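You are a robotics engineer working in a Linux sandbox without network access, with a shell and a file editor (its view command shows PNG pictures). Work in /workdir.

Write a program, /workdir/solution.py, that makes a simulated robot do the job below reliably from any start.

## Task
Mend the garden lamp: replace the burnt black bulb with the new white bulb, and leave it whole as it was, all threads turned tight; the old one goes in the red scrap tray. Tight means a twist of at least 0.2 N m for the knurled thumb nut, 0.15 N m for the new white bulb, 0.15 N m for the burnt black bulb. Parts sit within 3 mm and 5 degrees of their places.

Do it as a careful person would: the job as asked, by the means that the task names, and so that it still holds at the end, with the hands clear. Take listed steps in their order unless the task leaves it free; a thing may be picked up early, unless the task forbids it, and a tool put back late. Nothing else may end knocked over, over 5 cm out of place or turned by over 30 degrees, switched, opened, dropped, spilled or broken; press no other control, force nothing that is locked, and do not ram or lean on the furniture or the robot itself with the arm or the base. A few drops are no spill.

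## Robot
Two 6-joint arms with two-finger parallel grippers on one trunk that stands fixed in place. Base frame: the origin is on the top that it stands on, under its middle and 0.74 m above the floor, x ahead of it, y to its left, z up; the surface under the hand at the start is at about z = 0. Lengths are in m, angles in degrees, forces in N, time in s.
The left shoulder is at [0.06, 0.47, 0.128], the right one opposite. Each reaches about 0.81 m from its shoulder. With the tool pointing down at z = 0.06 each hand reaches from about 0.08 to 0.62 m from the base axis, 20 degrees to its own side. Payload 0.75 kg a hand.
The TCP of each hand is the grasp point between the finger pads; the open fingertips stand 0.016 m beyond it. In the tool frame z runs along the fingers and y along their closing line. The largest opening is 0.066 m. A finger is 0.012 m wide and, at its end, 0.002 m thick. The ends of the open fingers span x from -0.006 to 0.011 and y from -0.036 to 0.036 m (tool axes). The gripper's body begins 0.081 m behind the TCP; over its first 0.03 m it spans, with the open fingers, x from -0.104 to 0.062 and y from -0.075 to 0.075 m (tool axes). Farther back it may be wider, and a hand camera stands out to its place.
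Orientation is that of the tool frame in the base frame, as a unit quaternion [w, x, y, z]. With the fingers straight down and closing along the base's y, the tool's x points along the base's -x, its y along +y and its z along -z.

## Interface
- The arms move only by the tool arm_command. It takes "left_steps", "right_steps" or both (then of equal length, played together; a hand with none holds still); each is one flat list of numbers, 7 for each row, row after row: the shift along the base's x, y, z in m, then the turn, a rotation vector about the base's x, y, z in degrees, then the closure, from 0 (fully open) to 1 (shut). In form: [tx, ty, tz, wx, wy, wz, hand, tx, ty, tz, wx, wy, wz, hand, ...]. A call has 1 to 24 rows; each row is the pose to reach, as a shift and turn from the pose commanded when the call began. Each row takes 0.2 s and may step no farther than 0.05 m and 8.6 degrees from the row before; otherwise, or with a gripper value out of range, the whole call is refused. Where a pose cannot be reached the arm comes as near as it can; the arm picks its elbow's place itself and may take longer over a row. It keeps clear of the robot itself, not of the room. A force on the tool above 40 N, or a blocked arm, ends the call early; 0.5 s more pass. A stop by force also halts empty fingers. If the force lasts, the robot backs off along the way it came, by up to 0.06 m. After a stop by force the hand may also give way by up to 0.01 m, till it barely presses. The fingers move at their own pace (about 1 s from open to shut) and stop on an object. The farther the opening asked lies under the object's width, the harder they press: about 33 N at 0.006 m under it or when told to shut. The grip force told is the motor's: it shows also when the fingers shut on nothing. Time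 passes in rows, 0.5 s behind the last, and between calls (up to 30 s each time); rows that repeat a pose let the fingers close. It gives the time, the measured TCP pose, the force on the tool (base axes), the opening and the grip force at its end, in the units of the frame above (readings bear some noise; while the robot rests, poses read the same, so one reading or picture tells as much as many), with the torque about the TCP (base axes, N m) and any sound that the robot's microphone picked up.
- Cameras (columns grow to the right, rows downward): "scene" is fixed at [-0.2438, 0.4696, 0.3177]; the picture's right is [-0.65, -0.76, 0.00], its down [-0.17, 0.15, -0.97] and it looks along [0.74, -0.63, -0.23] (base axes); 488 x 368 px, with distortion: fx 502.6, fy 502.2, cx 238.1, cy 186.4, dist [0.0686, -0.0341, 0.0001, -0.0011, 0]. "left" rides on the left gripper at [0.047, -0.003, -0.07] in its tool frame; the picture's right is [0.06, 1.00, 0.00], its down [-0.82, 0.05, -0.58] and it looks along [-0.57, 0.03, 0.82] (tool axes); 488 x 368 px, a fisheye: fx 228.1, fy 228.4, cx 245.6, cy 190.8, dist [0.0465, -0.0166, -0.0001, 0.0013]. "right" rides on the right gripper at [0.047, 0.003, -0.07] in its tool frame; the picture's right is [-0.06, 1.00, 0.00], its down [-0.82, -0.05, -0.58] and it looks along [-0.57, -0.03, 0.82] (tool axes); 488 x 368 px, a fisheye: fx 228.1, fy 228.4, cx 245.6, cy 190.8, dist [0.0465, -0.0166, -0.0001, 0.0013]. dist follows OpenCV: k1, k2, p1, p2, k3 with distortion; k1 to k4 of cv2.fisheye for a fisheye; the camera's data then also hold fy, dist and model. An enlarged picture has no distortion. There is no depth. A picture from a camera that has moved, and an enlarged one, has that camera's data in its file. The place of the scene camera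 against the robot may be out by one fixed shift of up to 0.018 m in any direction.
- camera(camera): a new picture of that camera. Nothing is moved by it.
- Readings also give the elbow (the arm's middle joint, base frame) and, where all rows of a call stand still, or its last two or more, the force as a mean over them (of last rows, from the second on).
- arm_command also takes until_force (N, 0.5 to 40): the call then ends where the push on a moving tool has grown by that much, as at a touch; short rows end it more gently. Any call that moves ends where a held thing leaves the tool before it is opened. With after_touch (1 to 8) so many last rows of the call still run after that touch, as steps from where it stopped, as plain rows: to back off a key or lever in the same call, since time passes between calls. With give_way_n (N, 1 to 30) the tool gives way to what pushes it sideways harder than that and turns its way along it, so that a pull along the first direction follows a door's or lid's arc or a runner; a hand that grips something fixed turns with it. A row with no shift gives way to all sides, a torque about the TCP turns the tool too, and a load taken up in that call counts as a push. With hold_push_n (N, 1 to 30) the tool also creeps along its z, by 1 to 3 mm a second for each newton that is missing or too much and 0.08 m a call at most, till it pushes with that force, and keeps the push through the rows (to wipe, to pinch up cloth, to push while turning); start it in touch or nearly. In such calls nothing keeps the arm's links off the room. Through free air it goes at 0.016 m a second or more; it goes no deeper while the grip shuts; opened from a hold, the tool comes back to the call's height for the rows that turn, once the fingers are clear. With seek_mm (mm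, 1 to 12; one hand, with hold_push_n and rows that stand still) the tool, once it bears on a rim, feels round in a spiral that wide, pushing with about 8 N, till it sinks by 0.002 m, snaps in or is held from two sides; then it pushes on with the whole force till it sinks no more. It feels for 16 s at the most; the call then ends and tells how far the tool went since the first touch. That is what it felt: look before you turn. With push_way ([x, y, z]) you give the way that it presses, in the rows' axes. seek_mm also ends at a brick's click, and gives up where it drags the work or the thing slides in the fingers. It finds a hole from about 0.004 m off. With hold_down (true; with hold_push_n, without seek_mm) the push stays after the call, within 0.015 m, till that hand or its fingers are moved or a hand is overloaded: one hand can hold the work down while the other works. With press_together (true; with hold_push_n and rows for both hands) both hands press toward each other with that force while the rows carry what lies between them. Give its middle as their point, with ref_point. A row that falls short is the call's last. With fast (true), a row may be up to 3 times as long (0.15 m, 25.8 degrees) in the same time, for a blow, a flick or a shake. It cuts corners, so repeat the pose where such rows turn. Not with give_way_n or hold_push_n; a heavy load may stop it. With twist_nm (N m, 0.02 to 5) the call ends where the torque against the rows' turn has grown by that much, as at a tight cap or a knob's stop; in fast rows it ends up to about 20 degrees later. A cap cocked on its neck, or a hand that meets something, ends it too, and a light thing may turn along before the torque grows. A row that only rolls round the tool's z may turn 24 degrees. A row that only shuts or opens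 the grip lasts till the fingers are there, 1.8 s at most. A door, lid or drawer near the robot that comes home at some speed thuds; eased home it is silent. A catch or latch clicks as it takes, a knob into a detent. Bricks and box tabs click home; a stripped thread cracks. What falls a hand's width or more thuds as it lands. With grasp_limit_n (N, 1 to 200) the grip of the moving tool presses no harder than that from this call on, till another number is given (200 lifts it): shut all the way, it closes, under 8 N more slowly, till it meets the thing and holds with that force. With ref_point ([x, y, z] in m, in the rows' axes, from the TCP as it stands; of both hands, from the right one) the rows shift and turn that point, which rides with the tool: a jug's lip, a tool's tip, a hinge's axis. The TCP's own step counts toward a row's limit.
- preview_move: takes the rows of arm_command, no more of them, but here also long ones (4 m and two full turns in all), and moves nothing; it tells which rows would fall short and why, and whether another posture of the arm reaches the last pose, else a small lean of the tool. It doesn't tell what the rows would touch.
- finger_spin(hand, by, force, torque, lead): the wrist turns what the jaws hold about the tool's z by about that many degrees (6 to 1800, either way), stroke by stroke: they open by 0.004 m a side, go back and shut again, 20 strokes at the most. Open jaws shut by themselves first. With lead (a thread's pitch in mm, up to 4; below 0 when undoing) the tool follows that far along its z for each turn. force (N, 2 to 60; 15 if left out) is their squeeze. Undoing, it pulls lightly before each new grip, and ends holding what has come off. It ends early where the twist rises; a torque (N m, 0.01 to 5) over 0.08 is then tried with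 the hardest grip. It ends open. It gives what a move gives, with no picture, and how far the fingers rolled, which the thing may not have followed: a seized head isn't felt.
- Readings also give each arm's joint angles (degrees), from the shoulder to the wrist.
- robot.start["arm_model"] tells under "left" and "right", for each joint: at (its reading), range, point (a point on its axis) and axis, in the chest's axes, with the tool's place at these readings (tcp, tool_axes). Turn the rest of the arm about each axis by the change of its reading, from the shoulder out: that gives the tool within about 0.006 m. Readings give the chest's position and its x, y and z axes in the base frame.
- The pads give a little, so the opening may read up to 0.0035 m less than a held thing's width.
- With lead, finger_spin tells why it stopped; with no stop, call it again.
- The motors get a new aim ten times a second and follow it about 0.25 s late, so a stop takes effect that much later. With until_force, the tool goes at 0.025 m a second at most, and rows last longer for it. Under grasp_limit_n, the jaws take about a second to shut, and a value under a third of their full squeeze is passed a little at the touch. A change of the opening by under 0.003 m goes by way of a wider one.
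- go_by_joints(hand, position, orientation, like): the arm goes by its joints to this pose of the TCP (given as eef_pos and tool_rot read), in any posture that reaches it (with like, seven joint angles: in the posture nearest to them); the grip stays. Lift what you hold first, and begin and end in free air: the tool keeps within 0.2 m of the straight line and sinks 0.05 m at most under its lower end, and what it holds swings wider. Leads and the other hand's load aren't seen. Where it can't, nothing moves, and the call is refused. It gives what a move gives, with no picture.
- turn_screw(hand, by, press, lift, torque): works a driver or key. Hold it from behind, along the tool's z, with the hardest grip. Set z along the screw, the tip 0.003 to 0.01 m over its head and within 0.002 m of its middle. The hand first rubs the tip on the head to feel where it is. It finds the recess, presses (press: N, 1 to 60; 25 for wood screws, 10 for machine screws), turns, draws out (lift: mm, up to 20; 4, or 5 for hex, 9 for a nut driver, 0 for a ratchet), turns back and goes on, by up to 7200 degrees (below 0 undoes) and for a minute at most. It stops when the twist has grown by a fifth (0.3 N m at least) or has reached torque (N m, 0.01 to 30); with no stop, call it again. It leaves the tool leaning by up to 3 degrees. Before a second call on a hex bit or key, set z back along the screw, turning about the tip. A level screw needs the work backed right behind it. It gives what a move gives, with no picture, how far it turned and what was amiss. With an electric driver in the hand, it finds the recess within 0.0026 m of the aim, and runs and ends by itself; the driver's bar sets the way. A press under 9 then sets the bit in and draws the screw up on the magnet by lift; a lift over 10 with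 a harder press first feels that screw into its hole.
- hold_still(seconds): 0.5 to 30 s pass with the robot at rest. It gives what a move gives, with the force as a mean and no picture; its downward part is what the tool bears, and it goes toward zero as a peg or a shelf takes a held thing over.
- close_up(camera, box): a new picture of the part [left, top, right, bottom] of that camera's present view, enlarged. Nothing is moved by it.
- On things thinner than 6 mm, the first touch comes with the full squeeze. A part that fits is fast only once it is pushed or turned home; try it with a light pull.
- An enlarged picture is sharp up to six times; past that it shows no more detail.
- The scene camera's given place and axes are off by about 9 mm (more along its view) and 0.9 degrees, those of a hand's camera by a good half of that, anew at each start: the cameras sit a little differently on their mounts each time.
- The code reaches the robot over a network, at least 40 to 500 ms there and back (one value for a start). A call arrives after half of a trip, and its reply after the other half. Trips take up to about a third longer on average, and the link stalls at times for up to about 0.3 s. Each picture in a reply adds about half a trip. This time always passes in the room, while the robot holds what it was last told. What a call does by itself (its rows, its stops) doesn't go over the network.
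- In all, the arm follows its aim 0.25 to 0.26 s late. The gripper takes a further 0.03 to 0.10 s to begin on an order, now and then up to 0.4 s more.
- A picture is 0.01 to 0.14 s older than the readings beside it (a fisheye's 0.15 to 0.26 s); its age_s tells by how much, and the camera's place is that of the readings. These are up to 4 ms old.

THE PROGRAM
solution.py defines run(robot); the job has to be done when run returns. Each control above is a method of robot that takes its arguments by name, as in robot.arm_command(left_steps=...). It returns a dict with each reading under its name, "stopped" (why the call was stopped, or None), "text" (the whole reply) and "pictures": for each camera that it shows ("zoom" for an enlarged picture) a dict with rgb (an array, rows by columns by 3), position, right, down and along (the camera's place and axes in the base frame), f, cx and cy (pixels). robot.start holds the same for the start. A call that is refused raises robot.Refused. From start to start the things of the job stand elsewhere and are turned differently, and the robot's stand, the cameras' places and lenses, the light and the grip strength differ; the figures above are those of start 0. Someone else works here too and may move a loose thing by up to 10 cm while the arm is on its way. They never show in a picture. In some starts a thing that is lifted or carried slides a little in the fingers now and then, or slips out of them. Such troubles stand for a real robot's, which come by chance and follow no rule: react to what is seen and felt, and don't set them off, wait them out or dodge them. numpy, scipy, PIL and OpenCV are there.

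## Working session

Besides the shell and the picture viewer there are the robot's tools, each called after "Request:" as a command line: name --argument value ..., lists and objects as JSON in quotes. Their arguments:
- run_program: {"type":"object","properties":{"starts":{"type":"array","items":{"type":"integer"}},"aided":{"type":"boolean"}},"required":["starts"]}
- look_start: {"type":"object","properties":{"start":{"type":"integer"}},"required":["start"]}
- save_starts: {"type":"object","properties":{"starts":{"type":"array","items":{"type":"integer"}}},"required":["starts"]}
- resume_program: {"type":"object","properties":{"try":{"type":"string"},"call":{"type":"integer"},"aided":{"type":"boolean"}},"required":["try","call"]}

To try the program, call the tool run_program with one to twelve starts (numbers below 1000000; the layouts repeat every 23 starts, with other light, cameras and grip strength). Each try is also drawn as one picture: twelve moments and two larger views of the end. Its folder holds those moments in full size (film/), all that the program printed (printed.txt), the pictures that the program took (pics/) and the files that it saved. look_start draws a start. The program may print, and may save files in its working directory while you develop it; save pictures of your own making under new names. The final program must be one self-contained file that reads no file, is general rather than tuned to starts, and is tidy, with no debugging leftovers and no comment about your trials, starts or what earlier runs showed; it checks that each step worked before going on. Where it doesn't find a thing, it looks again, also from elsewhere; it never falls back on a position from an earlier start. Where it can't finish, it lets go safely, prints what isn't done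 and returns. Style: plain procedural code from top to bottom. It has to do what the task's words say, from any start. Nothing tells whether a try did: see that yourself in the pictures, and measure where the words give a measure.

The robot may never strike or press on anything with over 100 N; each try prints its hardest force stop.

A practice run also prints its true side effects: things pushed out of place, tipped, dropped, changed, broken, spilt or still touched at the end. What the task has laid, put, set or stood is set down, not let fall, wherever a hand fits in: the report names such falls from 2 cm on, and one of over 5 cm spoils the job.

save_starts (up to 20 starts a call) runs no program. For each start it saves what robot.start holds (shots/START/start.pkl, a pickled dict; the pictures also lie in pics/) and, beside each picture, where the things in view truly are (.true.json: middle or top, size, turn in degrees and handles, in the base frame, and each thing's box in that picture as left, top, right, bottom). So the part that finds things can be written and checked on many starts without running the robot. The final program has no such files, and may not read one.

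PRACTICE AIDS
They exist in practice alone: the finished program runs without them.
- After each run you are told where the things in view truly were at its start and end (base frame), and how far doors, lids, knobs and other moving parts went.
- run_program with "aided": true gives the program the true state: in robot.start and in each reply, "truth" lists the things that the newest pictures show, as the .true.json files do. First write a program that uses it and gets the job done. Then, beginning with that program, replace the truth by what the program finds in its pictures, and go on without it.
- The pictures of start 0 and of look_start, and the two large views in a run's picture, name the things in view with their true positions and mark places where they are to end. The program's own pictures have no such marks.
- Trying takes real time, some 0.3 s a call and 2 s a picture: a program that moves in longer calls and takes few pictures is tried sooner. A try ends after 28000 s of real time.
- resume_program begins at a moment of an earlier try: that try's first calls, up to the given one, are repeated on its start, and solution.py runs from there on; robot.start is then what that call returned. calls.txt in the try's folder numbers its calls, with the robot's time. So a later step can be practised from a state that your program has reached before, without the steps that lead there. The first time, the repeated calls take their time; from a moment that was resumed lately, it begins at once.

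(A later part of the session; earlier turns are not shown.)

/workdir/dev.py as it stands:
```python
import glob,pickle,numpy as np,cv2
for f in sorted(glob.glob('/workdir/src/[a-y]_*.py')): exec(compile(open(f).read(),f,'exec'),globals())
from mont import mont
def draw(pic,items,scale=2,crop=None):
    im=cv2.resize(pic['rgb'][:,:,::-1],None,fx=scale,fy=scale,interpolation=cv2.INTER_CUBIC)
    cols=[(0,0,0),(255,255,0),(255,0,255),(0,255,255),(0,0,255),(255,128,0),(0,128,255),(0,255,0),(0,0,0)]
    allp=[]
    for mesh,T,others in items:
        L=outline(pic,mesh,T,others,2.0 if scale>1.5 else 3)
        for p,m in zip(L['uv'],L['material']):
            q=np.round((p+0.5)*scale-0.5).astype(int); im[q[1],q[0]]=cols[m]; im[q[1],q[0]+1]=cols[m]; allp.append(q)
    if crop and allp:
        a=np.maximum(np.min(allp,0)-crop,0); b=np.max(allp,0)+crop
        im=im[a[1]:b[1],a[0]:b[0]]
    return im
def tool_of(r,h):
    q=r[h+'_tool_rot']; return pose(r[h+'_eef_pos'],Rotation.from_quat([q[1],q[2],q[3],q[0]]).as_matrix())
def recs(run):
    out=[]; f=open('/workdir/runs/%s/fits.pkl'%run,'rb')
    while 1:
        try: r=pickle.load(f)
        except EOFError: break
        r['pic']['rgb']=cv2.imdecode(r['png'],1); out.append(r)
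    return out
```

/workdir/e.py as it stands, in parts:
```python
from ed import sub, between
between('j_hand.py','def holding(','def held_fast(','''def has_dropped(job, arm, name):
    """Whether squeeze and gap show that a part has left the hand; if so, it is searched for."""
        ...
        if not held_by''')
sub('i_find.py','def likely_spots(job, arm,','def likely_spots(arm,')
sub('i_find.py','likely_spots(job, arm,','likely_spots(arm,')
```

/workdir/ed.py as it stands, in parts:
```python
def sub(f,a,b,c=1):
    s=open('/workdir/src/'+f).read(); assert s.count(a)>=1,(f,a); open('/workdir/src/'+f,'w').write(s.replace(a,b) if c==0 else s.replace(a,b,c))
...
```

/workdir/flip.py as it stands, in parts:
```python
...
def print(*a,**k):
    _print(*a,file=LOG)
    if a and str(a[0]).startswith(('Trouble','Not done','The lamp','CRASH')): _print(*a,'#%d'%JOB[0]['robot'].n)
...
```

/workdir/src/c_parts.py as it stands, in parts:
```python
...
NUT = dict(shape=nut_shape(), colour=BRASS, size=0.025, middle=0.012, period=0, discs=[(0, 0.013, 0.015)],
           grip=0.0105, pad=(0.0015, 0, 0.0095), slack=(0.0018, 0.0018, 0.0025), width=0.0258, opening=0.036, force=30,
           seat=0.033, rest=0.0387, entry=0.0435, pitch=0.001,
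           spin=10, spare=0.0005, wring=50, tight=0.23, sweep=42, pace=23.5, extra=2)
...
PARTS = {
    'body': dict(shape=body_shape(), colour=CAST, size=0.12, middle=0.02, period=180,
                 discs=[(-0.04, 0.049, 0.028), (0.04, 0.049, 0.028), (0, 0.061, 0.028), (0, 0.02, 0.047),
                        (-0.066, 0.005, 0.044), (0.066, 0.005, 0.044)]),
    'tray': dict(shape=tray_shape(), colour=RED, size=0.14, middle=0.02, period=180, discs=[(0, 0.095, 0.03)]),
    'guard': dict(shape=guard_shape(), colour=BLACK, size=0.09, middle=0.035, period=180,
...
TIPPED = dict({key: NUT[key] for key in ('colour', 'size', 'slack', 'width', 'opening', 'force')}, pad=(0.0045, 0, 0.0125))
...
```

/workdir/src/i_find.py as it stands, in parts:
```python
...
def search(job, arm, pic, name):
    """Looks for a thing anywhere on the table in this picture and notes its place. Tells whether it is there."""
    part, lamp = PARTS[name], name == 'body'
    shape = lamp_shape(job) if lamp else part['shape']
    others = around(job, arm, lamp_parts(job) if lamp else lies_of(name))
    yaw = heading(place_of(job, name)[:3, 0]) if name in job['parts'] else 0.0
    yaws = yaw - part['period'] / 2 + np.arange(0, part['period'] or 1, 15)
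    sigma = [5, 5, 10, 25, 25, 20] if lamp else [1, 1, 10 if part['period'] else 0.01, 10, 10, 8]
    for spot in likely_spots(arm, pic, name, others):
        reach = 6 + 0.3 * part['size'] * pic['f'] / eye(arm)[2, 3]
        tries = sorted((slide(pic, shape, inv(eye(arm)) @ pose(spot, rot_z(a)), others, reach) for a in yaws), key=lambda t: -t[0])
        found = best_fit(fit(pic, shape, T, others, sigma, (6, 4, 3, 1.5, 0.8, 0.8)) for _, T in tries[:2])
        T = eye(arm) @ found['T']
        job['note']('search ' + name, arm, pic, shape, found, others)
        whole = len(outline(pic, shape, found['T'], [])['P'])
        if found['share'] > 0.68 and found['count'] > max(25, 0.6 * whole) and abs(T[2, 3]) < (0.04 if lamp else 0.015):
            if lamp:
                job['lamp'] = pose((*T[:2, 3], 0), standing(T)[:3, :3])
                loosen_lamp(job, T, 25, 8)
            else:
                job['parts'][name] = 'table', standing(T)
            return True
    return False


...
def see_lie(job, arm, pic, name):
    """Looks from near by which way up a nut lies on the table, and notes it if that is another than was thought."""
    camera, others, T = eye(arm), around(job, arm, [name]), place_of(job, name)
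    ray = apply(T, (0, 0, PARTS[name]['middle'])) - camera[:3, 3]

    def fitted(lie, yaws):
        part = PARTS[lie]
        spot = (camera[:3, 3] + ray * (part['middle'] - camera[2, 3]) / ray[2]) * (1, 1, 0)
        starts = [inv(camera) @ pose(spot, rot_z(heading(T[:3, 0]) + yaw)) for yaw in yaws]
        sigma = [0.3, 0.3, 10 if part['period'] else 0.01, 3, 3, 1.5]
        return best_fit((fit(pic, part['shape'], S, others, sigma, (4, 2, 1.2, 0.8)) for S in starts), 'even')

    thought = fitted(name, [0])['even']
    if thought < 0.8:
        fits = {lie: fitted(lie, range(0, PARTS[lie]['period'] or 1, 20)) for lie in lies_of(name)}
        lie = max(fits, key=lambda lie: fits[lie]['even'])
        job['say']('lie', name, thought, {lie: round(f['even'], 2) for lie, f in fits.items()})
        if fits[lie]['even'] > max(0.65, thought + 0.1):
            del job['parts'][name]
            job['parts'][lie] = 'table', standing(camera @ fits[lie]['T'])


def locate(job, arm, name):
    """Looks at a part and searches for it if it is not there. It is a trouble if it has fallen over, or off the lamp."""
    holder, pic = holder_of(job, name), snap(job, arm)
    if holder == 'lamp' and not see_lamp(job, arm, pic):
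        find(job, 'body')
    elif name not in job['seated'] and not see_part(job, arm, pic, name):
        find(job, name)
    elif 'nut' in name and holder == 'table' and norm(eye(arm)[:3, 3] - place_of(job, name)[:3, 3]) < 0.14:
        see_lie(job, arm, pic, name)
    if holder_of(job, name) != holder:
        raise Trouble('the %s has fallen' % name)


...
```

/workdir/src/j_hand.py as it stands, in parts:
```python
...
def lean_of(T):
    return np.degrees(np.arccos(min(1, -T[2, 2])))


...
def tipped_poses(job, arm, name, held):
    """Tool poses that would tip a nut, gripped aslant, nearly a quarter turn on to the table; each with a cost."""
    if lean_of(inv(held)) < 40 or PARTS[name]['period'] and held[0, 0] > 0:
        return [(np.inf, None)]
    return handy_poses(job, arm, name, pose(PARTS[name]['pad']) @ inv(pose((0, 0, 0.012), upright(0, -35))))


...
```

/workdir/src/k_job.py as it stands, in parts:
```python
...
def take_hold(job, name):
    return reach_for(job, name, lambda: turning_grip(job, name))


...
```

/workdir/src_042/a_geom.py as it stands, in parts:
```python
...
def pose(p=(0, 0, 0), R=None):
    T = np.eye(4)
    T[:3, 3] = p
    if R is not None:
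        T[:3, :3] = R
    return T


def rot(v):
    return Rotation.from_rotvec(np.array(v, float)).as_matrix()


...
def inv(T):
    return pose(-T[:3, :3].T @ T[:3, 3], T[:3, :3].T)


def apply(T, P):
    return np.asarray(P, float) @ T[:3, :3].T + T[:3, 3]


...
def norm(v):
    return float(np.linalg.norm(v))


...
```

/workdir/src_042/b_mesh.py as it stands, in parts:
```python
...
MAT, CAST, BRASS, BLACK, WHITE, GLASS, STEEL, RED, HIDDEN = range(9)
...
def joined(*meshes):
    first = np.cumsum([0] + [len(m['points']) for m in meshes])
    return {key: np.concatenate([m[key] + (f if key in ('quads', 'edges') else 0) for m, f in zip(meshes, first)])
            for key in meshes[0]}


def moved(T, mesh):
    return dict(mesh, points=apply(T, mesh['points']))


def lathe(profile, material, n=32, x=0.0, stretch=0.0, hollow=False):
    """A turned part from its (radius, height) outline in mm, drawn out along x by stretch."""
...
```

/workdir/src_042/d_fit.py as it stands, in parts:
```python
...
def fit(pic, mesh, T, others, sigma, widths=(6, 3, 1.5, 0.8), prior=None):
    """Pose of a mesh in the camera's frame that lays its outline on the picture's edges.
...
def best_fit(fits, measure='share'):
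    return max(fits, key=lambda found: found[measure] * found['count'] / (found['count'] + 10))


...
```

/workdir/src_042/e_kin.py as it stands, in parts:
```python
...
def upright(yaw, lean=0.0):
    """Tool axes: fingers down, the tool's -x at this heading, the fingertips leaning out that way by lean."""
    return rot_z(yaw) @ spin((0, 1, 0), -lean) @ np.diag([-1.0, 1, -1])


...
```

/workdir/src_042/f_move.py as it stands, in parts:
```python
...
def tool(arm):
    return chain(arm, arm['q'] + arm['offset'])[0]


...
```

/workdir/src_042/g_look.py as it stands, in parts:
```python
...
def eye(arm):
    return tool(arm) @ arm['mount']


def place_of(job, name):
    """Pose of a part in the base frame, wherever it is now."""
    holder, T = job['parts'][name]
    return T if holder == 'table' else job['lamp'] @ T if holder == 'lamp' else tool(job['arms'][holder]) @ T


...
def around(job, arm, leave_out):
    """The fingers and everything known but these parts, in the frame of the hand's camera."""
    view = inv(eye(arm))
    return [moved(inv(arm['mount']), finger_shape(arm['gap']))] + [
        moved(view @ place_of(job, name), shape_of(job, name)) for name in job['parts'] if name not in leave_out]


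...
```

```bash
cd /workdir; cat src/k_job.py; cat flip.py; sed -n 20,126p src/c_parts.py
```

```text
# ---------------------------------------------------------------- the job

def new_job(robot):
    start, seated = robot.start, ['body', 'guard', 'glass', 'nut a', 'nut b']
    job = {'robot': robot, 'arms': {hand: make_arm(start, hand) for hand in SLOT}, 'x': np.zeros(len(SPREAD)),
           'P': np.diag(SPREAD**2), 'lamp': pose((0.3, 0, -1)), 'seated': seated,
           'parts': {name: ('lamp', pose() if name == 'body' else on_lamp(name, 'seat')) for name in seated + ['old bulb']},
           'hill': np.zeros(CELLS.shape[:2]), **{key: np.zeros(CELLS.shape[:2], bool) for key in ('free', 'mat', 'paper')}}
    job['note'] = job['log'] = job['trace'] = job['say'] = job['done'] = lambda *a: None
    take_readings(job, start)
    for hand, arm in job['arms'].items():
        nominal = inv(read_pose(start, hand)) @ camera_pose(start['pictures'][hand])
        arm.update(nominal=nominal, mount=nominal, offset=np.zeros(6), sag=np.zeros(6), closure=0.0, knocked=False)
        set_aim(arm, chain(arm, arm['q'])[0])
    return job


def seen_height(job, arm, name):
    """Looks at a part on the lamp and tells how high its foot is."""
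    locate(job, arm, name)
    return job['parts'][name][1][2, 3]


def take_hold(job, name):
    return reach_for(job, name, lambda: turning_grip(job, name))


def unscrew(job, name):
    """Turns a part until it lies loose at the start of its thread, where it may catch: the last of it is done by feel."""
    part, arm, turn = PARTS[name], take_hold(job, name), 360 / PARTS[name]['pitch']
    job['seated'] = [n for n in job['seated'] if n != name]
    for attempt in range(8):
        if job['parts'][name][1][2, 3] < part['seat'] + 0.002:
            strokes(job, arm, name, -90, part['force'])
        left = max(0, part['rest'] - seen_height(job, arm, name))
        job['say']('unscrew', name, left, off_centre(job, arm, name) * 1000, arm['gap'])
        if not centred(job, arm, name, 1.6):
            arm = take_hold(job, name)
        if left > 0.0023:
            strokes(job, arm, name, -min(left - 0.001, 0.0048) * turn, part['spin'])
        elif wring(job, arm, name, -(left + 0.0013) * turn - 80, part['spin'], part['tight']) != 'strayed':
            return
    raise Trouble('the %s does not come undone' % name)


def put_on(job, arm, name):
    """Carries a held part to the lamp, lowers it on to its seat, looking before each narrow passage, and lets go."""
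    part, misses = PARTS[name], 0
    gates = [level for level in ('clear', 'entry') if level in part]
    for attempt in range(6):
        first = cheapest(seat_poses(job, arm, name, job['parts'][name][1]), 'the %s cannot be brought to the lamp' % name)[1]
        facing, planned = standing(inv(job['lamp']) @ first @ job['parts'][name][1])[:3, :3], job['lamp']

        def aim(level, height):
            return raised(job['lamp'] @ on_lamp(name, level) @ pose(R=facing), height) @ inv(job['parts'][name][1])

        def look():
            pic = snap(job, arm)
            there = see_lamp(job, arm, pic)
            holding(job, arm, name, pic)
            miss = inv(on_lamp(name, 'rest') @ pose(R=facing)) @ inv(job['lamp']) @ place_of(job, name)
            job['say']('put_on', name, there, np.round(miss[:3, 3] * 1000, 1), np.degrees(rotvec(miss)).round(1))
            beside = norm(miss[:2, 3]) + 0.066 * abs(rotvec(miss)[2]) * bool(part['period'])
            return there, beside, miss[2, 3], norm(miss[:2, 2])

        travel(job, arm, leaned(arm, aim(gates[0], 0.022)))
        there = look()[0]
        if not there:
            find(job, 'body')
        if norm(twist(planned, job['lamp'])[:3]) > 0.012 or norm(twist(planned, job['lamp'])[3:]) > 0.1:
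            continue
        if not there:
            travel(job, arm, leaned(arm, aim(gates[0], 0.022)))
        for level in gates:
            for trial in range(4):
                lower(job, arm, aim(level, 0.0035), job['parts'][name][1][:3, 3], 0.004, 0.0007)
                if look()[1] < (0.0022 if level == 'clear' else 0.0011) + 0.0002 * trial:
                    break
                move(job, arm, leaned(arm, aim(level, 0.015)), 0.006)
        arm['knocked'] = True
        for push in range(3):
            lower(job, arm, aim('rest', -0.002), job['parts'][name][1][:3, 3], 0.003, steer=False)
            _, beside, above, tilt = look()
            if above < 0.0022 + 0.0006 * push and beside < 0.004 and tilt < 0.1:
                return let_go(job, arm, name, 'lamp')
            if tilt > 0.06 or beside > 0.0016 and above > part['entry'] - part['rest'] - 0.0015:
                break
        move(job, arm, leaned(arm, aim(gates[0], 0.01)), 0.006)
        misses += 1
        if 'bulb' not in name and (misses > 1 or tilt > 0.12):
            set_down(job, arm, name, table_poses)
            break
    raise Trouble('the %s does not go on to its seat' % name)


def run_down(job, name):
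    """Spins a part down its thread until it is nearly home."""
    part, arm = PARTS[name], take_hold(job, name)
    for attempt in range(6):
        left = seen_height(job, arm, name) - part['seat']
        job['say']('screw', name, left, off_centre(job, arm, name) * 1000)
        if left < max(part['spare'] + 0.0013, 0.003):
            return
        if not centred(job, arm, name, 1.6):
            arm = take_hold(job, name)
        strokes(job, arm, name, min(left - part['spare'], 0.0048) / part['pitch'] * 360, part['spin'])
    raise Trouble('the %s does not run down its thread' % name)


def tighten(job, name):
    """Makes a part tight, and checks that it has gone all the way home."""
    part = PARTS[name]
    if holder_of(job, name) != 'lamp':
        put_back(job, name)
    for attempt in range(5):
        arm = take_hold(job, name)
        end = wring(job, arm, name, 1800, part['wring'], part['tight'] * (1 - 0.03 * attempt), part['extra'])
        if end == 'stopped' and seen_height(job, arm, name) < part['seat'] + 0.0025:
            return note_seated(job, name)
    raise Trouble('the %s does not get tight' % name)


def note_seated(job, name):
    job['parts'][name] = 'lamp', on_lamp(name, 'seat')
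    job['seated'].append(name)


def take_off(job, name, goals):
    """Takes a part off the lamp and sets it down at one of the goals."""
    for attempt in range(3):
        if holder_of(job, name) == 'lamp' and 'pitch' in PARTS[name]:
            unscrew(job, name)
        arm = pick(job, name, goals)
        if arm is not None:
            set_down(job, arm, name, goals)
            return arm
    raise Trouble('the %s does not come off' % name)


def set_aside(job, name):
    """Takes a part off the lamp and stands it on the table."""
    if holder_of(job, name) == 'table':
        find(job, name)
    if holder_of(job, name) not in ('table', None):
        locate(job, take_off(job, name, table_poses), name)


def bulb_in_tray(job):
    """Looks into the tray from several sides and tells whether something as big and black as the old bulb lies there."""
    inside = np.stack(np.meshgrid(np.arange(-0.055, 0.056, 0.005), np.arange(-0.065, 0.066, 0.005), [0.022]), -1)[:, :, 0]
    spot = place_of(job, 'tray')[:3, 3]
    arm = min(job['arms'].values(), key=lambda arm: norm(tool(arm)[:3, 3] - spot))
    for turn in (0, 70, -70):
        pic = view_from(job, arm, spot, 0.18, turn, 0.02)
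        if pic is not None and see_part(job, arm, pic, 'tray'):
            P, masks = apply(inv(eye(arm)) @ place_of(job, 'tray'), inside), colours(pic)
            black = sample((masks[BLACK] & ~masks[RED]).astype(np.float32), project(pic, P)) > 0.5
            bare = first_hit(moved(inv(arm['mount']), finger_shape(arm['gap'])), unit(P[black]))[0] > 1
            job['say']('black', bare.sum() * 0.005**2 * 1e4)
            if bare.sum() * 0.005**2 > 0.0007:
                return True
    return False


def scrap(job, name):
    """Takes a bulb out of the lamp and lays it in the tray."""
    if name not in job['parts']:
        name = 'fallen ' + name
    if holder_of(job, name) != 'table' or not bulb_in_tray(job):
        take_off(job, name, tray_poses)
        if not bulb_in_tray(job):
            raise Trouble('the %s is not in the tray' % name)
    del job['parts'][name]


def put_back(job, name):
    """Puts a part in its place on the lamp, and runs it down if it has a thread."""
    if name not in job['parts']:
        (take_up if 'bulb' in name else stand_up)(job, name)
    if 'pitch' in PARTS[name]:
        if holder_of(job, name) != 'lamp':
            put_on(job, pick(job, name, seat_poses), name)
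        return run_down(job, name)
    arm = pick(job, name, seat_poses)
    put_on(job, arm, name)
    locate(job, arm, name)
    job['say']('sits', name, (job['parts'][name][1][:3, 3] - on_lamp(name, 'seat')[:3, 3]) * 1000)
    if norm(job['parts'][name][1][:3, 3] - on_lamp(name, 'seat')[:3, 3]) > 0.004:
        raise Trouble('the %s does not sit in its place' % name)
    note_seated(job, name)


def back_off(job):
    """Lifts any hand that is down among the parts, and brings an arm with a twisted wrist back to its usual posture."""
    for arm in job['arms'].values():
        if held_by(job, arm):
            has_dropped(job, arm, held_by(job, arm))
        if not held_by(job, arm) and arm['squeeze'] > 2:
            set_gap(job, arm, arm['gap'] + 0.01)
        if tool(arm)[2, 3] < HIGH - 0.01:
            rise(job, arm, 0.03 if held_by(job, arm) else HIGH - tool(arm)[2, 3])
        if abs(arm['q'][3]) > 100 or arm['q'][4] < 5:
            rise(job, arm, 0.08)
            jump(job, arm, joints_for(arm, raised(standby(arm), 0.04)))


def retire(job):
    """Sets down whatever is still held and takes the hands away."""
    for arm in job['arms'].values():
        if held_by(job, arm):
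            set_down(job, arm, held_by(job, arm), table_poses)
        park(job, arm)


STEPS = [('find the lamp, the new bulb and the tray', survey),
         *[('take the %s off' % name, set_aside, name) for name in ('nut a', 'nut b', 'guard', 'glass')],
         ('put the old bulb in the tray', scrap, 'old bulb'),
         ('put the new bulb in', put_back, 'new bulb'), ('tighten the new bulb', tighten, 'new bulb'),
         *[('put the %s on' % name, put_back, name) for name in ('glass', 'guard', 'nut a', 'nut b')],
         *[('tighten the %s' % name, tighten, name) for name in ('nut b', 'nut a')],
         ('take the hands away', retire)]


def succeeds(job, what, step, *arguments):
    """Tries a step up to six times."""
    for attempt in range(6):
        try:
            if attempt:
                back_off(job)
            step(job, *arguments)
            job['done'](what)
            return True
        except (Trouble, job['robot'].Refused) as trouble:
            print('Trouble while trying to %s: %s' % (what, trouble))
    return False


def run(robot):
    job = new_job(robot)
    for index, step in enumerate(STEPS):
        if not succeeds(job, *step):
            succeeds(job, *STEPS[-1])
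            print('Not done:', '; '.join(step[0] for step in STEPS[index:]))
            return
    print('The lamp is mended.')

import sys, traceback, builtins
LOG=open('log.txt','w',buffering=1); _print=builtins.print
def print(*a,**k):
    _print(*a,file=LOG)
    if a and str(a[0]).startswith(('Trouble','Not done','The lamp','CRASH')): _print(*a,'#%d'%JOB[0]['robot'].n)
_run,_new,JOB=run,new_job,[]
def new_job(robot):
    global STEPS
    if BLOB:
        job=restore(robot.r,BLOB); take_readings(job,robot.start); STEPS=STEPS[job.get('ndone',0):]
    else: job=_new(robot); dev_hooks(job)
    job['verbose']=1; JOB.append(job)
    def done(what):
        job['ndone']=job.get('ndone',0)+1
        print('DONE',what,belief(job),'|',tr(job,*NAMES)); save(job,'s%02d'%job['ndone'])
    job['done']=done
    return job
_back=back_off
def back_off(job):
    save(job,'t%d'%job['robot'].n); print('BACK',belief(job),'|',tr(job,*NAMES)); _back(job)
def run(robot):
    t0=time.time()
    try: _run(Spy(robot))
    except Exception: print('CRASH',traceback.format_exc()[-700:]); save(JOB[0],'crash')
    _print('steps',JOB[0].get('ndone'),'calls',JOB[0]['robot'].n,'sim',JOB[0]['robot'].time,'real',round(time.time()-t0))
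_locate=locate; _tipped=tipped_poses
def true_nut(job,p):
    return min([t for t in job['robot'].truth if t['name']==NAMES['nut'] and 'centre' in t],key=lambda t:norm(np.array(t['centre'][:2])-p[:2]))
def upset(job):
    global locate
    name='nut a'
    arm=pick(job,name,tipped_poses); set_down(job,arm,name,tipped_poses)
    spot=apply(tool(arm),NUT['pad'])*(1,1,0); yaw=yaw_of(tool(arm))
    del job['parts'][name]; lie='fallen nut a'; job['parts'][lie]='table',pose(spot,rot_z(yaw+180))
    pic=snap(job,arm); see_part(job,arm,pic,lie); print('TIP1',belief(job,lie),tr(job,'nut'))
    job['parts'][lie]='table',pose(spot,rot_z(yaw+180))
    for turn,h in ((0,0.2),(80,0.24)):
        pic=view_from(job,arm,spot,h,turn)
        if pic is not None:
            keep=job['parts'][lie]; print('SEARCH',search(job,arm,pic,lie),belief(job,lie),tr(job,'nut')); job['parts'][lie]=keep
    def loc(job,arm,nm):
        pic=snap(job,arm); see_part(job,arm,pic,nm); print('SEEN',belief(job,nm),tr(job,'nut'))
        t=true_nut(job,spot); job['parts'][nm]='table',pose(np.r_[t['centre'][:2],0]+0.003*rot_z(yaw)[:,0],rot_z(yaw+180))
    def back(job,arm,nm,held): return _tipped(job,arm,nm,held@pose(R=rot_z(180)))
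    locate=loc
    try: arm=pick(job,lie,back); set_down(job,arm,lie,back)
    finally: locate=_locate
    del job['parts'][lie]; job['parts'][name]='table',pose(apply(tool(arm),TIPPED['pad'])*(1,1,0))
    rise(job,arm,0.12); snap(job,arm); print('TIP2',belief(job,name),tr(job,'nut'))
def mend(job):
    name='nut a'
    if name not in job['parts']: stand_up(job,name)
    arm=pick(job,name,seat_poses); _print('END',belief(job,name),tr(job,'nut'))
    set_down(job,arm,name,table_poses)
def once(job):
    try: upset(job)
    except Trouble as t: raise KeyError(t)
STEPS=STEPS[:2]+[('upset',once),('mend',mend),STEPS[-1]]
    hoop = [(35.2 + 1.54 * np.cos(a), 44.4 + 1.54 * np.sin(a)) for a in np.arange(6) * np.pi / 3]
    return joined(lathe([(29.3, 0), (40.66, 0), (40.66, 4.1), (29.3, 4.1)], BLACK, hollow=True),
                  slab(36, 76, -9.66, 9.66, 0, 4.1, BLACK), slab(-76, -36, -9.66, 9.66, 0, 4.1, BLACK),
                  lathe([(11.66, 83.2), (11.66, 97.3)], BLACK, 24), lathe(hoop, BLACK, 12, hollow=True), *bars)


def glass_shape():
    top = [(28.5 * np.cos(a)**0.93, 64 + 22 * np.sin(a)**0.93) for a in np.radians(np.arange(0, 86, 10))]
    return lathe([(34.8, 0), (34.8, 4.2), (28.5, 4.2)] + top, GLASS)


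def bulb_shape(material, radius):
    neck = [(13, 24), (13.5, 28), (15.1, 34), (18.1, 40), (21.1, 45.7)]
    return joined(lathe([(4, 0), (9, 3), (12, 6)], HIDDEN, 12), lathe([(12, 6), (13, 7.5), (13, 24)], STEEL, 24),
                  lathe(neck + dome(radius, 53.5, first=-10), material))


def nut_shape():
    """Only its face shows as brass: its sides mirror the mat."""
    return joined(lathe([(7.2, 0), (7.2, 6.1), (12.65, 6.1), (12.65, 14.5)], MAT, 24),
                  lathe([(12.9, 14.6), (12.9, 14.8)], BRASS, 24), lathe([(3.15, 15), (3.15, 15.1)], BLACK, 12))


def upturned_nut_shape():
    return joined(lathe([(12.65, 0.5), (12.65, 8.6)], MAT, 24), lathe([(12.9, 8.7), (12.9, 8.9)], BRASS, 24),
                  lathe([(3.15, 15), (3.15, 15.1)], BLACK, 12))


def fallen_nut_shape():
    return moved(pose((0.0105, 0, 0.01265), rot((0, -np.pi / 2, 0))), lathe([(7.2, 0), (7.2, 6.1), (12.65, 6.1), (12.65, 15)], BRASS, 24))


def tray_shape():
    def ring(x, y, z):
        corners = [(a * (x - 10), b * (y - 10), 90 * k) for k, (a, b) in enumerate([(1, 1), (-1, 1), (-1, -1), (1, -1)])]
        return [(cx + 10 * np.cos(t), cy + 10 * np.sin(t), z) for cx, cy, first in corners for t in np.radians(first + np.arange(0, 91, 30))]
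    return loft([ring(61, 71, 0), ring(65, 75, 30)], RED)


def finger_shape(gap):
    """Both fingers in the tool's frame."""
    y = gap * 500
    rings = [[(-20, y + 5.1, -34), (17, y + 5.1, -34), (18.3, y + 23.3, -34), (-21.1, y + 23.3, -34)],
             [(-1.8, y, 16), (8.2, y, 16), (8.2, y + 1.5, 16), (-1.8, y + 1.5, 16)]]
    return joined(loft(rings, BLACK), loft([[(a, -b, c) for a, b, c in ring[::-1]] for ring in rings], BLACK),
                  slab(-25, 25, y + 2, y + 30, -65, -28, HIDDEN), slab(-25, 25, -y - 30, -y - 2, -65, -28, HIDDEN))


def recoloured(mesh, material):
    return dict(mesh, material=np.full_like(mesh['material'], material))


# What is known of each kind of thing; heights count from its foot.
#   colour, size, middle   how it shows from afar: material, width and height of the patch
#   period                 the turn after which it looks the same, 0 if it is round
#   discs                  the room it takes: x, radius and top of upright cylinders
#   grip, pad              the height at which it is held, and that point in the tool's frame
#   width, opening, force  the fingers' gap on it and round it, and their squeeze when carrying it
#   seat, rest, entry      height of its foot over the lamp's: fixed, lying loose, and just touching on the way down
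#   pitch, tight           its thread, and the twist to which it is tightened
NUT = dict(shape=nut_shape(), colour=BRASS, size=0.025, middle=0.012, period=0, discs=[(0, 0.013, 0.015)],
           grip=0.0105, pad=(0.0015, 0, 0.0095), slack=(0.0018, 0.0018, 0.0025), width=0.0258, opening=0.036, force=30,
           seat=0.033, rest=0.0387, entry=0.0435, pitch=0.001,
           spin=10, spare=0.0005, wring=50, tight=0.23, sweep=42, pace=23.5, extra=2)
BULB = dict(size=0.045, middle=0.05, period=0, discs=[(0, 0.023, 0.076)],
            grip=0.0535, pad=(0.001, 0, 0.005), slack=(0.0018, 0.0018, 0.0035), width=0.0425, opening=0.058, force=16,
            seat=0.021, rest=0.03, entry=0.047, pitch=0.0036,
            spin=15, spare=0.0024, wring=19, tight=0.18, sweep=94, pace=6, extra=0)
PARTS = {
    'body': dict(shape=body_shape(), colour=CAST, size=0.12, middle=0.02, period=180,
                 discs=[(-0.04, 0.049, 0.028), (0.04, 0.049, 0.028), (0, 0.061, 0.028), (0, 0.02, 0.047),
                        (-0.066, 0.005, 0.044), (0.066, 0.005, 0.044)]),
    'tray': dict(shape=tray_shape(), colour=RED, size=0.14, middle=0.02, period=180, discs=[(0, 0.095, 0.03)]),
    'guard': dict(shape=guard_shape(), colour=BLACK, size=0.09, middle=0.035, period=180,
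                  discs=[(0, 0.037, 0.085), (0, 0.02, 0.097), (-0.06, 0.018, 0.004), (0.06, 0.018, 0.004)],
                  grip=0.0865, pad=(0.003, 0, 0.011), slack=(0.0015, 0.0018, 0.0025), width=0.0236, opening=0.036, force=33,
                  seat=0.029, rest=0.029, entry=0.0435, clear=0.11),
    'glass': dict(shape=glass_shape(), colour=GLASS, size=0.065, middle=0.04, period=0, discs=[(0, 0.034, 0.087)],
                  grip=0.048, pad=(0.002, 0, 0.01), slack=(0.002, 0.0018, 0.004), width=0.0565, opening=0.066, force=18,
                  seat=0.021, rest=0.021, entry=0.029, clear=0.099),
    'nut a': dict(NUT, x=0.066), 'nut b': dict(NUT, x=-0.066),
    'old bulb': dict(BULB, shape=bulb_shape(BLACK, 22.5), colour=BLACK),
    'new bulb': dict(BULB, shape=bulb_shape(WHITE, 22.8), colour=WHITE)}

# A bulb that has fallen over counts as a thing of its own, with its foot under the globe and its x toward the cap.
LYING = pose((0.0523, 0, 0.0116), rot((0, np.radians(-78), 0)))
PARTS.update({'fallen ' + name: dict({key: PARTS[name][key] for key in ('colour', 'size', 'pad', 'slack', 'width', 'opening', 'force')},
                                     shape=moved(LYING, PARTS[name]['shape']), middle=0.023, period=360, grip=0.0227,
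                                     discs=[(0, 0.023, 0.046), (0.038, 0.016, 0.03)])
              for name in ('old bulb', 'new bulb')})

# So does a nut that lies on its head, or on its rim with its x toward the collar.
TIPPED = dict({key: NUT[key] for key in ('colour', 'size', 'slack', 'width', 'opening', 'force')}, pad=(0.0045, 0, 0.0125))
UPTURNED = dict(TIPPED, shape=upturned_nut_shape(), middle=0.009, period=0, grip=0.0075, discs=[(0, 0.013, 0.015)])
ON_RIM = dict(TIPPED, shape=fallen_nut_shape(), middle=0.015, period=360, grip=0.0127, discs=[(0, 0.014, 0.026)])
PARTS.update({'upturned nut a': UPTURNED, 'upturned nut b': UPTURNED, 'fallen nut a': ON_RIM, 'fallen nut b': ON_RIM})


def lies_of(name):
    """The names that a part goes by in the several ways that it may lie, the upright one first."""
    upright_name = name.replace('fallen ', '').replace('upturned ', '')
    return [lie + upright_name for lie in ('', 'upturned ', 'fallen ') if lie + upright_name in PARTS]


def on_lamp(name, level):
    """Pose of a part in the lamp's frame with its foot at one of its named heights."""
    return pose((PARTS[name].get('x', 0), 0, PARTS[name][level]))
```

```bash
cd /workdir; cat src/g_look.py; cat t46.py; cat t44.py
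```

```text
# ---------------------------------------------------------------- calibrating and looking

# The estimate holds, for each arm, six joint offsets (degrees) and its camera's turn (degrees) and shift (mm),
# and then the lamp's x, y (mm) and heading (degrees).
SLOT = {'left': 0, 'right': 12}
SPREAD = np.array(([2.0, 1.5, 1.5, 4.0, 3.0, 3.0] + [0.4] * 3 + [4.0] * 3) * 2 + [100.0, 100.0, 30.0])
DRIFT = np.array(([0.02] * 6 + [0.0] * 6) * 2 + [0.1, 0.1, 0.1])


def mount_of(arm, x):
    v = x[SLOT[arm['hand']] + 6:][:6]
    return pose(v[3:] / 1000, rot(np.radians(v[:3]))) @ arm['nominal']


def camera_of(arm, x):
    return chain(arm, arm['q'] + x[SLOT[arm['hand']]:][:6])[0] @ mount_of(arm, x)


def lamp_of(x):
    return pose((x[24] / 1000, x[25] / 1000, 0), rot_z(x[26]))


def correct(job, predict, found, floor):
    """Takes a fitted pose into the estimate; predict gives that pose for an estimate."""
    def residual(x):
        D = inv(found['T']) @ predict(x)
        return np.r_[rotvec(D), D[:3, 3]]
    x0, P = job['x'], job['P'] + np.diag(DRIFT**2)
    noise = 2 * np.linalg.inv(found['info'] + np.eye(6)) + np.diag(np.repeat([np.radians(floor[0]), floor[1]], 3)**2)
    x = x0
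    for _ in range(2):
        r = residual(x)
        H = np.column_stack([residual(x + 1e-3 * e) - r for e in np.eye(len(x))]) / 1e-3
        K = P @ H.T @ np.linalg.inv(H @ P @ H.T + noise)
        x = x0 - K @ (r + H @ (x0 - x))
    P = P - K @ H @ P
    job['x'], job['P'] = x, (P + P.T) / 2
    for hand, arm in job['arms'].items():
        arm['offset'], arm['mount'] = x[SLOT[hand]:][:6], mount_of(arm, x)


def loosen_lamp(job, T, mm, degrees):
    """Starts the lamp's part of the estimate afresh at the pose T."""
    job['x'][24:] = 1000 * T[0, 3], 1000 * T[1, 3], heading(T[:3, 0])
    job['P'][24:], job['P'][:, 24:] = 0, 0
    job['P'][24:, 24:] = np.diag([mm**2, mm**2, degrees**2])


def snap(job, arm):
    """A picture of the hand's camera; the arm's joints are brought up to its moment."""
    pic = balanced(call(job, 'camera', camera=arm['hand'])['pictures'][arm['hand']])
    set_reading(arm, camera_pose(pic) @ inv(arm['nominal']))
    return pic


def eye(arm):
    return tool(arm) @ arm['mount']


def place_of(job, name):
    """Pose of a part in the base frame, wherever it is now."""
    holder, T = job['parts'][name]
    return T if holder == 'table' else job['lamp'] @ T if holder == 'lamp' else tool(job['arms'][holder]) @ T


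def holder_of(job, name):
    """'table', 'lamp' or a hand; None for a bulb that has fallen over, or a thing that is not yet found."""
    return job['parts'][name][0] if name in job['parts'] else None


def held_by(job, arm):
    return next((name for name, (holder, _) in job['parts'].items() if holder == arm['hand']), None)


def lamp_parts(job):
    return [name for name in job['parts'] if holder_of(job, name) == 'lamp']


def standing(T):
    return pose(T[:3, 3], rot_z(heading(T[:3, 0])))


def shape_of(job, name):
    """Shape of a part as it shows now: under the guard, the glass only veils what is behind it."""
    if name == 'glass' and {'glass', 'guard'} <= set(job['seated']):
        return recoloured(PARTS[name]['shape'], MAT)
    return PARTS[name]['shape']


def around(job, arm, leave_out):
    """The fingers and everything known but these parts, in the frame of the hand's camera."""
    view = inv(eye(arm))
    return [moved(inv(arm['mount']), finger_shape(arm['gap']))] + [
        moved(view @ place_of(job, name), shape_of(job, name)) for name in job['parts'] if name not in leave_out]


def see_fingers(job, arm, pic):
    """Finds how the camera sits on the hand from the outline of the fingers."""
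    fingers, T = finger_shape(arm['gap']), inv(arm['mount'])
    found = best_fit(fit(pic, fingers, T @ pose((0, 0, dz)), [], [0.3] * 3 + [5] * 3, (12, 8, 5, 3, 1.5, 0.8), T)
                     for dz in (0, -0.006, 0.006))
    if found['share'] > 0.6:
        correct(job, lambda x: inv(mount_of(arm, x)), found, (0.05, 0.0001))
    return found['share'] > 0.6


def lamp_shape(job):
    """The body with the parts that are known to sit in their seats."""
    return joined(*[moved(job['parts'][name][1], shape_of(job, name)) for name in job['seated']])


def see_lamp(job, arm, pic, reach=0):
    """Fits the lamp near its known place and corrects the estimate. Tells whether it was there."""
    shape, others = lamp_shape(job), around(job, arm, job['seated'])
    T = inv(eye(arm)) @ lamp_of(job['x'])
    found = fit(pic, shape, T, others, [1, 1, 4, 5, 5, 2], (4, 2, 1.2, 0.8))
    if found['share'] < 0.75 or reach:
        loose = [8] * 3 + [25] * 3 if reach else [1, 1, 8, 12, 12, 3]
        T = slide(pic, shape, T, others, reach or 24)[1]
        found = best_fit([found, fit(pic, shape, T, others, loose, (6, 4, 3, 1.5, 0.8, 0.8))])
    job['note']('lamp', arm, pic, shape, found, others)
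    if found['share'] < (0.6 if found['count'] > 80 else 0.85) or found['count'] < 35:
        return False
    shift = inv(lamp_of(job['x'])) @ eye(arm) @ found['T']
    if not reach and (norm(shift[:2, 3]) > 0.002 or abs(heading(shift[:3, 0])) > 0.8):
        loosen_lamp(job, eye(arm) @ found['T'], 5, 3)
    correct(job, lambda x: inv(camera_of(arm, x)) @ lamp_of(x), found, (0.15, 0.0004))
    seen, level = eye(arm) @ found['T'], lamp_of(job['x'])
    near = np.clip(apply(inv(level), tool(arm)[:3, 3]), (-0.066, 0, 0.03), (0.066, 0, 0.045))
    job['lamp'] = pose(apply(seen, near) - apply(level, near)) @ level
    return True


def fit_held(arm, pic, name, T, others):
    """Fits a held part that was last at T. It may have slid down the fingers; the guard, or a part that was knocked, may also have swung."""
    part, down = PARTS[name], -eye(arm)[2, :3]
    turn, widths = 4 if part['period'] else 0.01, (4, 2, 1.2, 0.8)
    starts = [pose(down * slid) @ T for slid in (0, 0.003, 0.006, 0.009)]
    found = best_fit((fit(pic, part['shape'], S, others, [0.3, 0.3, turn, 3, 3, 3], widths) for S in starts), 'even')
    starts, pivot = [found['T']] * (name == 'guard' or arm['knocked']), inv(arm['mount']) @ pose(part['pad'])
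    if found['even'] < (0.8 if arm['knocked'] else 0.6):
        starts += [pivot @ pose((0, 0, dz), spin((0, 1, 0), a)) @ inv(pivot) @ T for a in (-22, -10, 10, 22) for dz in (0, 0.005)]
    swung = best_fit([found] + [fit(pic, part['shape'], S, others, [5, 5, turn, 4, 4, 4], widths) for S in starts], 'even')
    return swung if name == 'guard' or swung['even'] > found['even'] + 0.06 else found


def fit_loose(pic, name, T, others, at_lamp):
    """Fits a part that was last at T; the guard may sit askew on the lamp."""
    shape, turn = PARTS[name]['shape'], 4 if PARTS[name]['period'] else 0.01
    found = fit(pic, shape, T, others, [0.3, 0.3, turn, 3, 3, 3], (4, 2, 1.2, 0.8))
    if found['share'] < 0.75:
        found = best_fit([found, fit(pic, shape, slide(pic, shape, T, others, 24)[1], others, [0.3, 0.3, turn, 5, 5, 4])])
    if at_lamp and name == 'guard':
        askew = fit(pic, shape, found['T'], others, [5, 5, turn, 4, 4, 4], (4, 2, 1.2, 0.8))
        found = askew if askew['share'] > found['share'] - 0.01 else found
    return found


def see_part(job, arm, pic, name, least=0.55):
    """Fits a loose or held part near its known place and notes where it is. Tells whether it was there."""
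    holder, T, others = job['parts'][name][0], inv(eye(arm)) @ place_of(job, name), around(job, arm, [name])
    found = fit_held(arm, pic, name, T, others) if holder == arm['hand'] else fit_loose(pic, name, T, others, holder == 'lamp')
    job['note'](name, arm, pic, PARTS[name]['shape'], found, others)
    if found['share'] < least or found['count'] < 25:
        return False
    T = eye(arm) @ found['T']
    job['parts'][name] = holder, standing(T) if holder == 'table' else inv(job['lamp'] if holder == 'lamp' else tool(arm)) @ T
    return True
import os; os.environ['OMP_NUM_THREADS']='1'
from dev import *
import sys
np.set_printoptions(suppress=True,precision=1,linewidth=170)
hole=lathe([(3.15,15),(3.15,15.1)],BLACK,12)
body=[(12.65,0),(12.65,8.9),(7.2,8.9),(7.2,15)]
SH={'brass+hole':joined(lathe(body,BRASS,24),hole),'brass':lathe(body,BRASS,24),'up':PARTS['nut a']['shape']}
def go(run,lo,hi):
  for r in recs(run):
    nm=r['tag'].replace('search ','')
    if 'nut a' not in nm or 'fallen' in nm or not lo<=r['n']<=hi: continue
    T=r['eye']@r['T']
    if nm not in r['parts'] or r['parts'][nm][0]!='table' : continue
    t=min([t for t in r['truth'] if t['name']=='knurled thumb nut' and 'centre' in t],key=lambda t:norm(np.array(t['centre'][:2])-T[:2,3]))
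    pic=dict(r['pic']); pic['rgb']=pic['rgb'].astype(np.float32)
    others=[moved(inv(r['mount']),finger_shape(r['gap']))]
    out=[]; p=np.r_[t['centre'][:2],0]
    for k,sh in SH.items():
        S=slide(pic,sh,inv(r['eye'])@pose(p),others,14)[1]
        f=fit(pic,sh,S,others,[0.3,0.3,0.01,3,3,3],(4,2,1.2,0.8))
        out.append('%s %.2f %.2f %s'%(k,f['share'],f['even'],1000*((r['eye']@f['T'])[:3,3]-p)))
    print(run[-3:],r['n'],'t%d'%t.get('tilt'),'h%3d'%(1000*r['eye'][2,3]),'l%d'%lean_of(r['eye']@inv(r['mount'])),' | '.join(out))
go('042_start402',200,235); go('042_start400',222,262); go('042_start405',205,240); go('041_start400',560,612); go('041_start405',575,592); go('039_start119',680,692)
import os; os.environ['OMP_NUM_THREADS']='1'
from dev import *
import sys
np.set_printoptions(suppress=True,precision=1,linewidth=170)
UP=PARTS['nut a']['shape']
DOWN=joined(lathe([(12.65,0.5),(12.65,8.6)],MAT,24),lathe([(12.9,8.7),(12.9,8.9)],BRASS,24),lathe([(3.15,15),(3.15,15.1)],BLACK,12))
def go(run,lo,hi):
  ims=[]
  for r in recs(run):
    nm=r['tag'].replace('search ','')
    if not nm.startswith('nut') or not lo<=r['n']<=hi: continue
    T=r['eye']@r['T']
    if T[2,3]>0.012 or r['parts'][nm][0] not in ('table',) : continue
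    t=min([t for t in r['truth'] if t['name']=='knurled thumb nut' and 'centre' in t],key=lambda t:norm(np.array(t['centre'][:2])-T[:2,3]))
    pic=dict(r['pic']); pic['rgb']=pic['rgb'].astype(np.float32)
    others=[moved(inv(r['mount']),finger_shape(r['gap']))]
    out=[]
    for sh,face in ((UP,0.0147),(DOWN,0.0088)):
        c=apply(T,(0,0,0.0147)); e=r['eye'][:3,3]; p=e+(c-e)*(face-e[2])/(c[2]-e[2])
        f=fit(pic,sh,inv(r['eye'])@pose(p*(1,1,0)),others,[0.3,0.3,0.01,3,3,1.5],(2,1.2,0.8))
        out.append('%.2f %.2f z%4.1f'%(f['share'],f['even'],1000*(r['eye']@f['T'])[2,3]))
    print(run,r['n'],'tilt',t.get('tilt'),'h%3d'%(1000*r['eye'][2,3]),'z%5.1f'%(1000*T[2,3]),'%.2f'%r['share'],'| up',out[0],'| down',out[1])
go('041_start400',0,630)
for s in sys.argv[1:]: go(s,500,900)
```

```bash
cd /workdir; cat > e043.py <<'EOF'
from ed import sub
sub('c_parts.py', '''def upturned_nut_shape():
    return joined(lathe([(12.65, 0.5), (12.65, 8.6)], MAT, 24), lathe([(12.9, 8.7), (12.9, 8.9)], BRASS, 24),
                  lathe([(3.15, 15), (3.15, 15.1)], BLACK, 12))


def fallen_nut_shape():
    return moved(pose((0.0105, 0, 0.01265), rot((0, -np.pi / 2, 0))), lathe([(7.2, 0), (7.2, 6.1), (12.65, 6.1), (12.65, 15)], BRASS, 24))
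''', '''def upturned_nut_face():
    """A nut on its head as it shows from straight above, with the hole at the top of its collar."""
    return joined(lathe([(12.65, 0.5), (12.65, 8.6)], MAT, 24), lathe([(12.9, 8.7), (12.9, 8.9)], BRASS, 24),
                  lathe([(3.15, 15), (3.15, 15.1)], BLACK, 12))


def upturned_nut_shape():
    return lathe([(12.65, 0), (12.65, 8.9), (7.2, 8.9), (7.2, 15)], BRASS, 24)


def fallen_nut_shape():
    return moved(pose((-0.0045, 0, 0.01265), rot((0, np.pi / 2, 0))), upturned_nut_shape())
''')
sub('c_parts.py', '''UPTURNED = dict(TIPPED, shape=upturned_nut_shape(), middle=0.009, period=0, grip=0.0075, discs=[(0, 0.013, 0.015)])
''', '''UPTURNED = dict(TIPPED, shape=upturned_nut_shape(), face=upturned_nut_face(), middle=0.009, period=0, grip=0.0075, discs=NUT['discs'])
''')
sub('c_parts.py', "for lie in ('', 'upturned ', 'fallen ') if", "for lie in ('', 'fallen ', 'upturned ') if")
sub('i_find.py', "return best_fit((fit(pic, part['shape'], S, others, sigma, (4, 2, 1.2, 0.8)) for S in starts), 'even')",
    "return best_fit((fit(pic, part.get('face', part['shape']), S, others, sigma, (4, 2, 1.2, 0.8)) for S in starts), 'even')")
sub('i_find.py', '''    """Looks from near by which way up a nut lies on the table, and notes it if that is another than was thought."""
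    camera, others, T = eye(arm), around(job, arm, [name]), place_of(job, name)
    ray = apply(T, (0, 0, PARTS[name]['middle'])) - camera[:3, 3]
''', '''    """If the hand is close over a nut on the table, looks which way up it lies, and notes a change."""
    camera, others, T = eye(arm), around(job, arm, [name]), place_of(job, name)
    ray = apply(T, (0, 0, PARTS[name]['middle'])) - camera[:3, 3]
    if norm(ray) > 0.135 or tool(arm)[2, 2] > -0.94:
        return
''')
sub('i_find.py', "    elif 'nut' in name and holder == 'table' and norm(eye(arm)[:3, 3] - place_of(job, name)[:3, 3]) < 0.14:\n", "    elif 'nut' in name and holder == 'table':\n")
sub('i_find.py', "found['count'] > max(25, 0.6 * whole) and", "found['count'] > max(16 if 'fallen' in name else 25, 0.6 * whole) and")
sub('j_hand.py', "if lean_of(inv(held)) < 40 or", "if lean_of(inv(held)) < 38 or")
sub('j_hand.py', "inv(pose((0, 0, 0.012), upright(0, -35)))", "inv(pose((0, 0, 0.015), upright(0, -35)))")
sub('k_job.py', '''    for attempt in range(5):
        arm = take_hold(job, name)
        end = wring''', '''    for attempt in range(3):
        arm = take_hold(job, name)
        end = wring''')
EOF
python3 e043.py; grep -n "0.03 \* attempt" src/k_job.py
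cat > /tmp/cmp.py <<'EOF'
import os; os.environ['OMP_NUM_THREADS']='1'
from dev import *
a=moved(pose((0.0105, 0, 0.01265), rot((0, -np.pi / 2, 0))), lathe([(7.2, 0), (7.2, 6.1), (12.65, 6.1), (12.65, 15)], BRASS, 24))
b=PARTS['fallen nut a']['shape']
for m in (a,b):
    k=[k for k in m if m[k].ndim==2 and m[k].shape[1]==3 and m[k].dtype.kind=='f'][0]
    V=m[k]; print(k,V.min(0),V.max(0), [ (round(x,4), round(float(np.abs(V[np.isclose(V[:,0],x)][:,1]).max()),4)) for x in np.unique(V[:,0].round(6))])
EOF
cp /tmp/cmp.py cmp.py; python3 cmp.py; rm cmp.py; grep -n "tighten" runs/041_start40[1-9]/log.txt | grep -i trouble | head; cat build.sh
```

```text
119:        end = wring(job, arm, name, 1800, part['wring'], part['tight'] * (1 - 0.03 * attempt), part['extra'])
points [-4.50000000e-03 -1.26500000e-02  1.73472348e-18] [0.0105  0.01265 0.0253 ] [(np.float64(-0.0045), 0.0126), (np.float64(0.0044), 0.0126), (np.float64(0.0105), 0.0072)]
points [-0.0045  -0.01265  0.     ] [0.0105  0.01265 0.0253 ] [(np.float64(-0.0045), 0.0126), (np.float64(0.0044), 0.0126), (np.float64(0.0105), 0.0072)]
#!/bin/bash
# build.sh exp.py [state.pkl]
cd /workdir; cat src/[a-y]_*.py devrun.py > solution.py
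if [ -n "$2" ]; then echo "BLOB='$(base64 -w0 $2)'" >> solution.py; else echo "BLOB=None" >> solution.py; fi
cat $1 >> solution.py; python3 -m py_compile solution.py
```

```bash
cd /workdir; timeout 200 python3 t46.py 2>&1 | cut -c1-175 | awk 'NR%3==0' | head -50; cat t45.py
```

```text
402 212 t180 h176 l45 brass+hole 0.86 0.81 [-1.3  1.4 -1.3] | brass 0.90 0.90 [-1.3  1.3 -0.9] | up 0.81 0.60 [-2.2 -2.7 -3.9]
402 223 t180 h 32 l45 brass+hole 0.83 0.61 [ 0.8  2.1 -0.4] | brass 0.92 0.92 [ 0.8  2.2 -0.5] | up 0.40 0.30 [ 0.6  0.7 -6. ]
402 233 t180 h 54 l44 brass+hole 0.88 0.70 [ 0.8  2.5 -0.3] | brass 0.99 0.99 [ 0.8  2.4 -0.2] | up 0.59 0.52 [ 0.5  0.9 -5.4]
400 235 t180 h174 l45 brass+hole 0.91 0.85 [2.  0.6 0.1] | brass 0.96 0.96 [2.1 0.6 0.5] | up 0.81 0.64 [-2.5  0.5 -2.7]
400 247 t180 h 36 l45 brass+hole 0.81 0.65 [3.8 2.9 0.6] | brass 0.92 0.92 [3.5 2.8 0.8] | up 0.22 0.18 [-2.5 -0.7 -8.4]
400 257 t180 h175 l45 brass+hole 0.91 0.85 [ 1.5  0.6 -0.4] | brass 0.93 0.93 [ 1.5  0.5 -0. ] | up 0.81 0.60 [-2.5  0.4 -3.2]
405 214 t180 h108 l0 brass+hole 0.67 0.65 [-0.3 -4.2  0.4] | brass 0.73 0.73 [ 0.5 -4.9 -0.9] | up 0.82 0.63 [-0.3 -4.2 -5.6]
405 228 t180 h 35 l44 brass+hole 0.74 0.58 [-0.9 -4.8 -2.5] | brass 0.91 0.91 [-0.8 -5.2 -2.3] | up 0.33 0.40 [-2.8 -0.7 -4.9]
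405 238 t180 h 55 l44 brass+hole 0.86 0.71 [-0.9 -5.2 -2.1] | brass 0.99 0.99 [-0.9 -5.3 -2. ] | up 0.58 0.50 [-0.6 -6.1 -7.6]
400 574 t0 h 96 l0 brass+hole 0.77 0.60 [0.1 0.2 5.1] | brass 0.93 0.93 [0.1 0.2 5.1] | up 0.94 0.96 [ 0.3 -0.1 -0.6]
400 592 t180 h110 l0 brass+hole 0.72 0.66 [ 0.3  0.4 -0.4] | brass 0.82 0.82 [ 0.1  0.5 -0.4] | up 0.86 0.71 [ 0.6 -0.2 -5.5]
405 585 t0 h108 l0 brass+hole 0.61 0.52 [1.1 0.  0.4] | brass 0.70 0.70 [1.  0.1 0.4] | up 0.99 0.98 [-1.7 -2.4 -0.4]
from t42 import *
import time
np.set_printoptions(suppress=True,precision=3,linewidth=170)
for f in sys.argv[1:]:
    n,job=pickle.load(open('runs/%s/state_s10.pkl'%f,'rb')); job['say']=job['trace']=job['note']=lambda *a:None
    job['parts']['upturned nut a']=job['parts'].pop('nut a')
    def lg(job,arm,name,holder,_l=let_go): print('   let go',name,arm['hand'],tool(arm)[:3,3],round(yaw_of(tool(arm))),round(lean_of(tool(arm))),arm['q'].round()); _l(job,arm,name,holder)
    def g2(job,arm,name,f): print('   grip',name,arm['hand'],tool(arm)[:3,3],round(yaw_of(tool(arm))),round(lean_of(tool(arm))),arm['q'].round()); gr(job,arm,name,f)
    G['let_go']=lg; G['grip']=g2; t=time.time()
    try: G['put_back'](job,'nut a'); print(f,'ok',time.time()-t)
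    except Trouble as e: print(f,e,[x.name for x in traceback.extract_tb(e.__traceback__)][2:])
```

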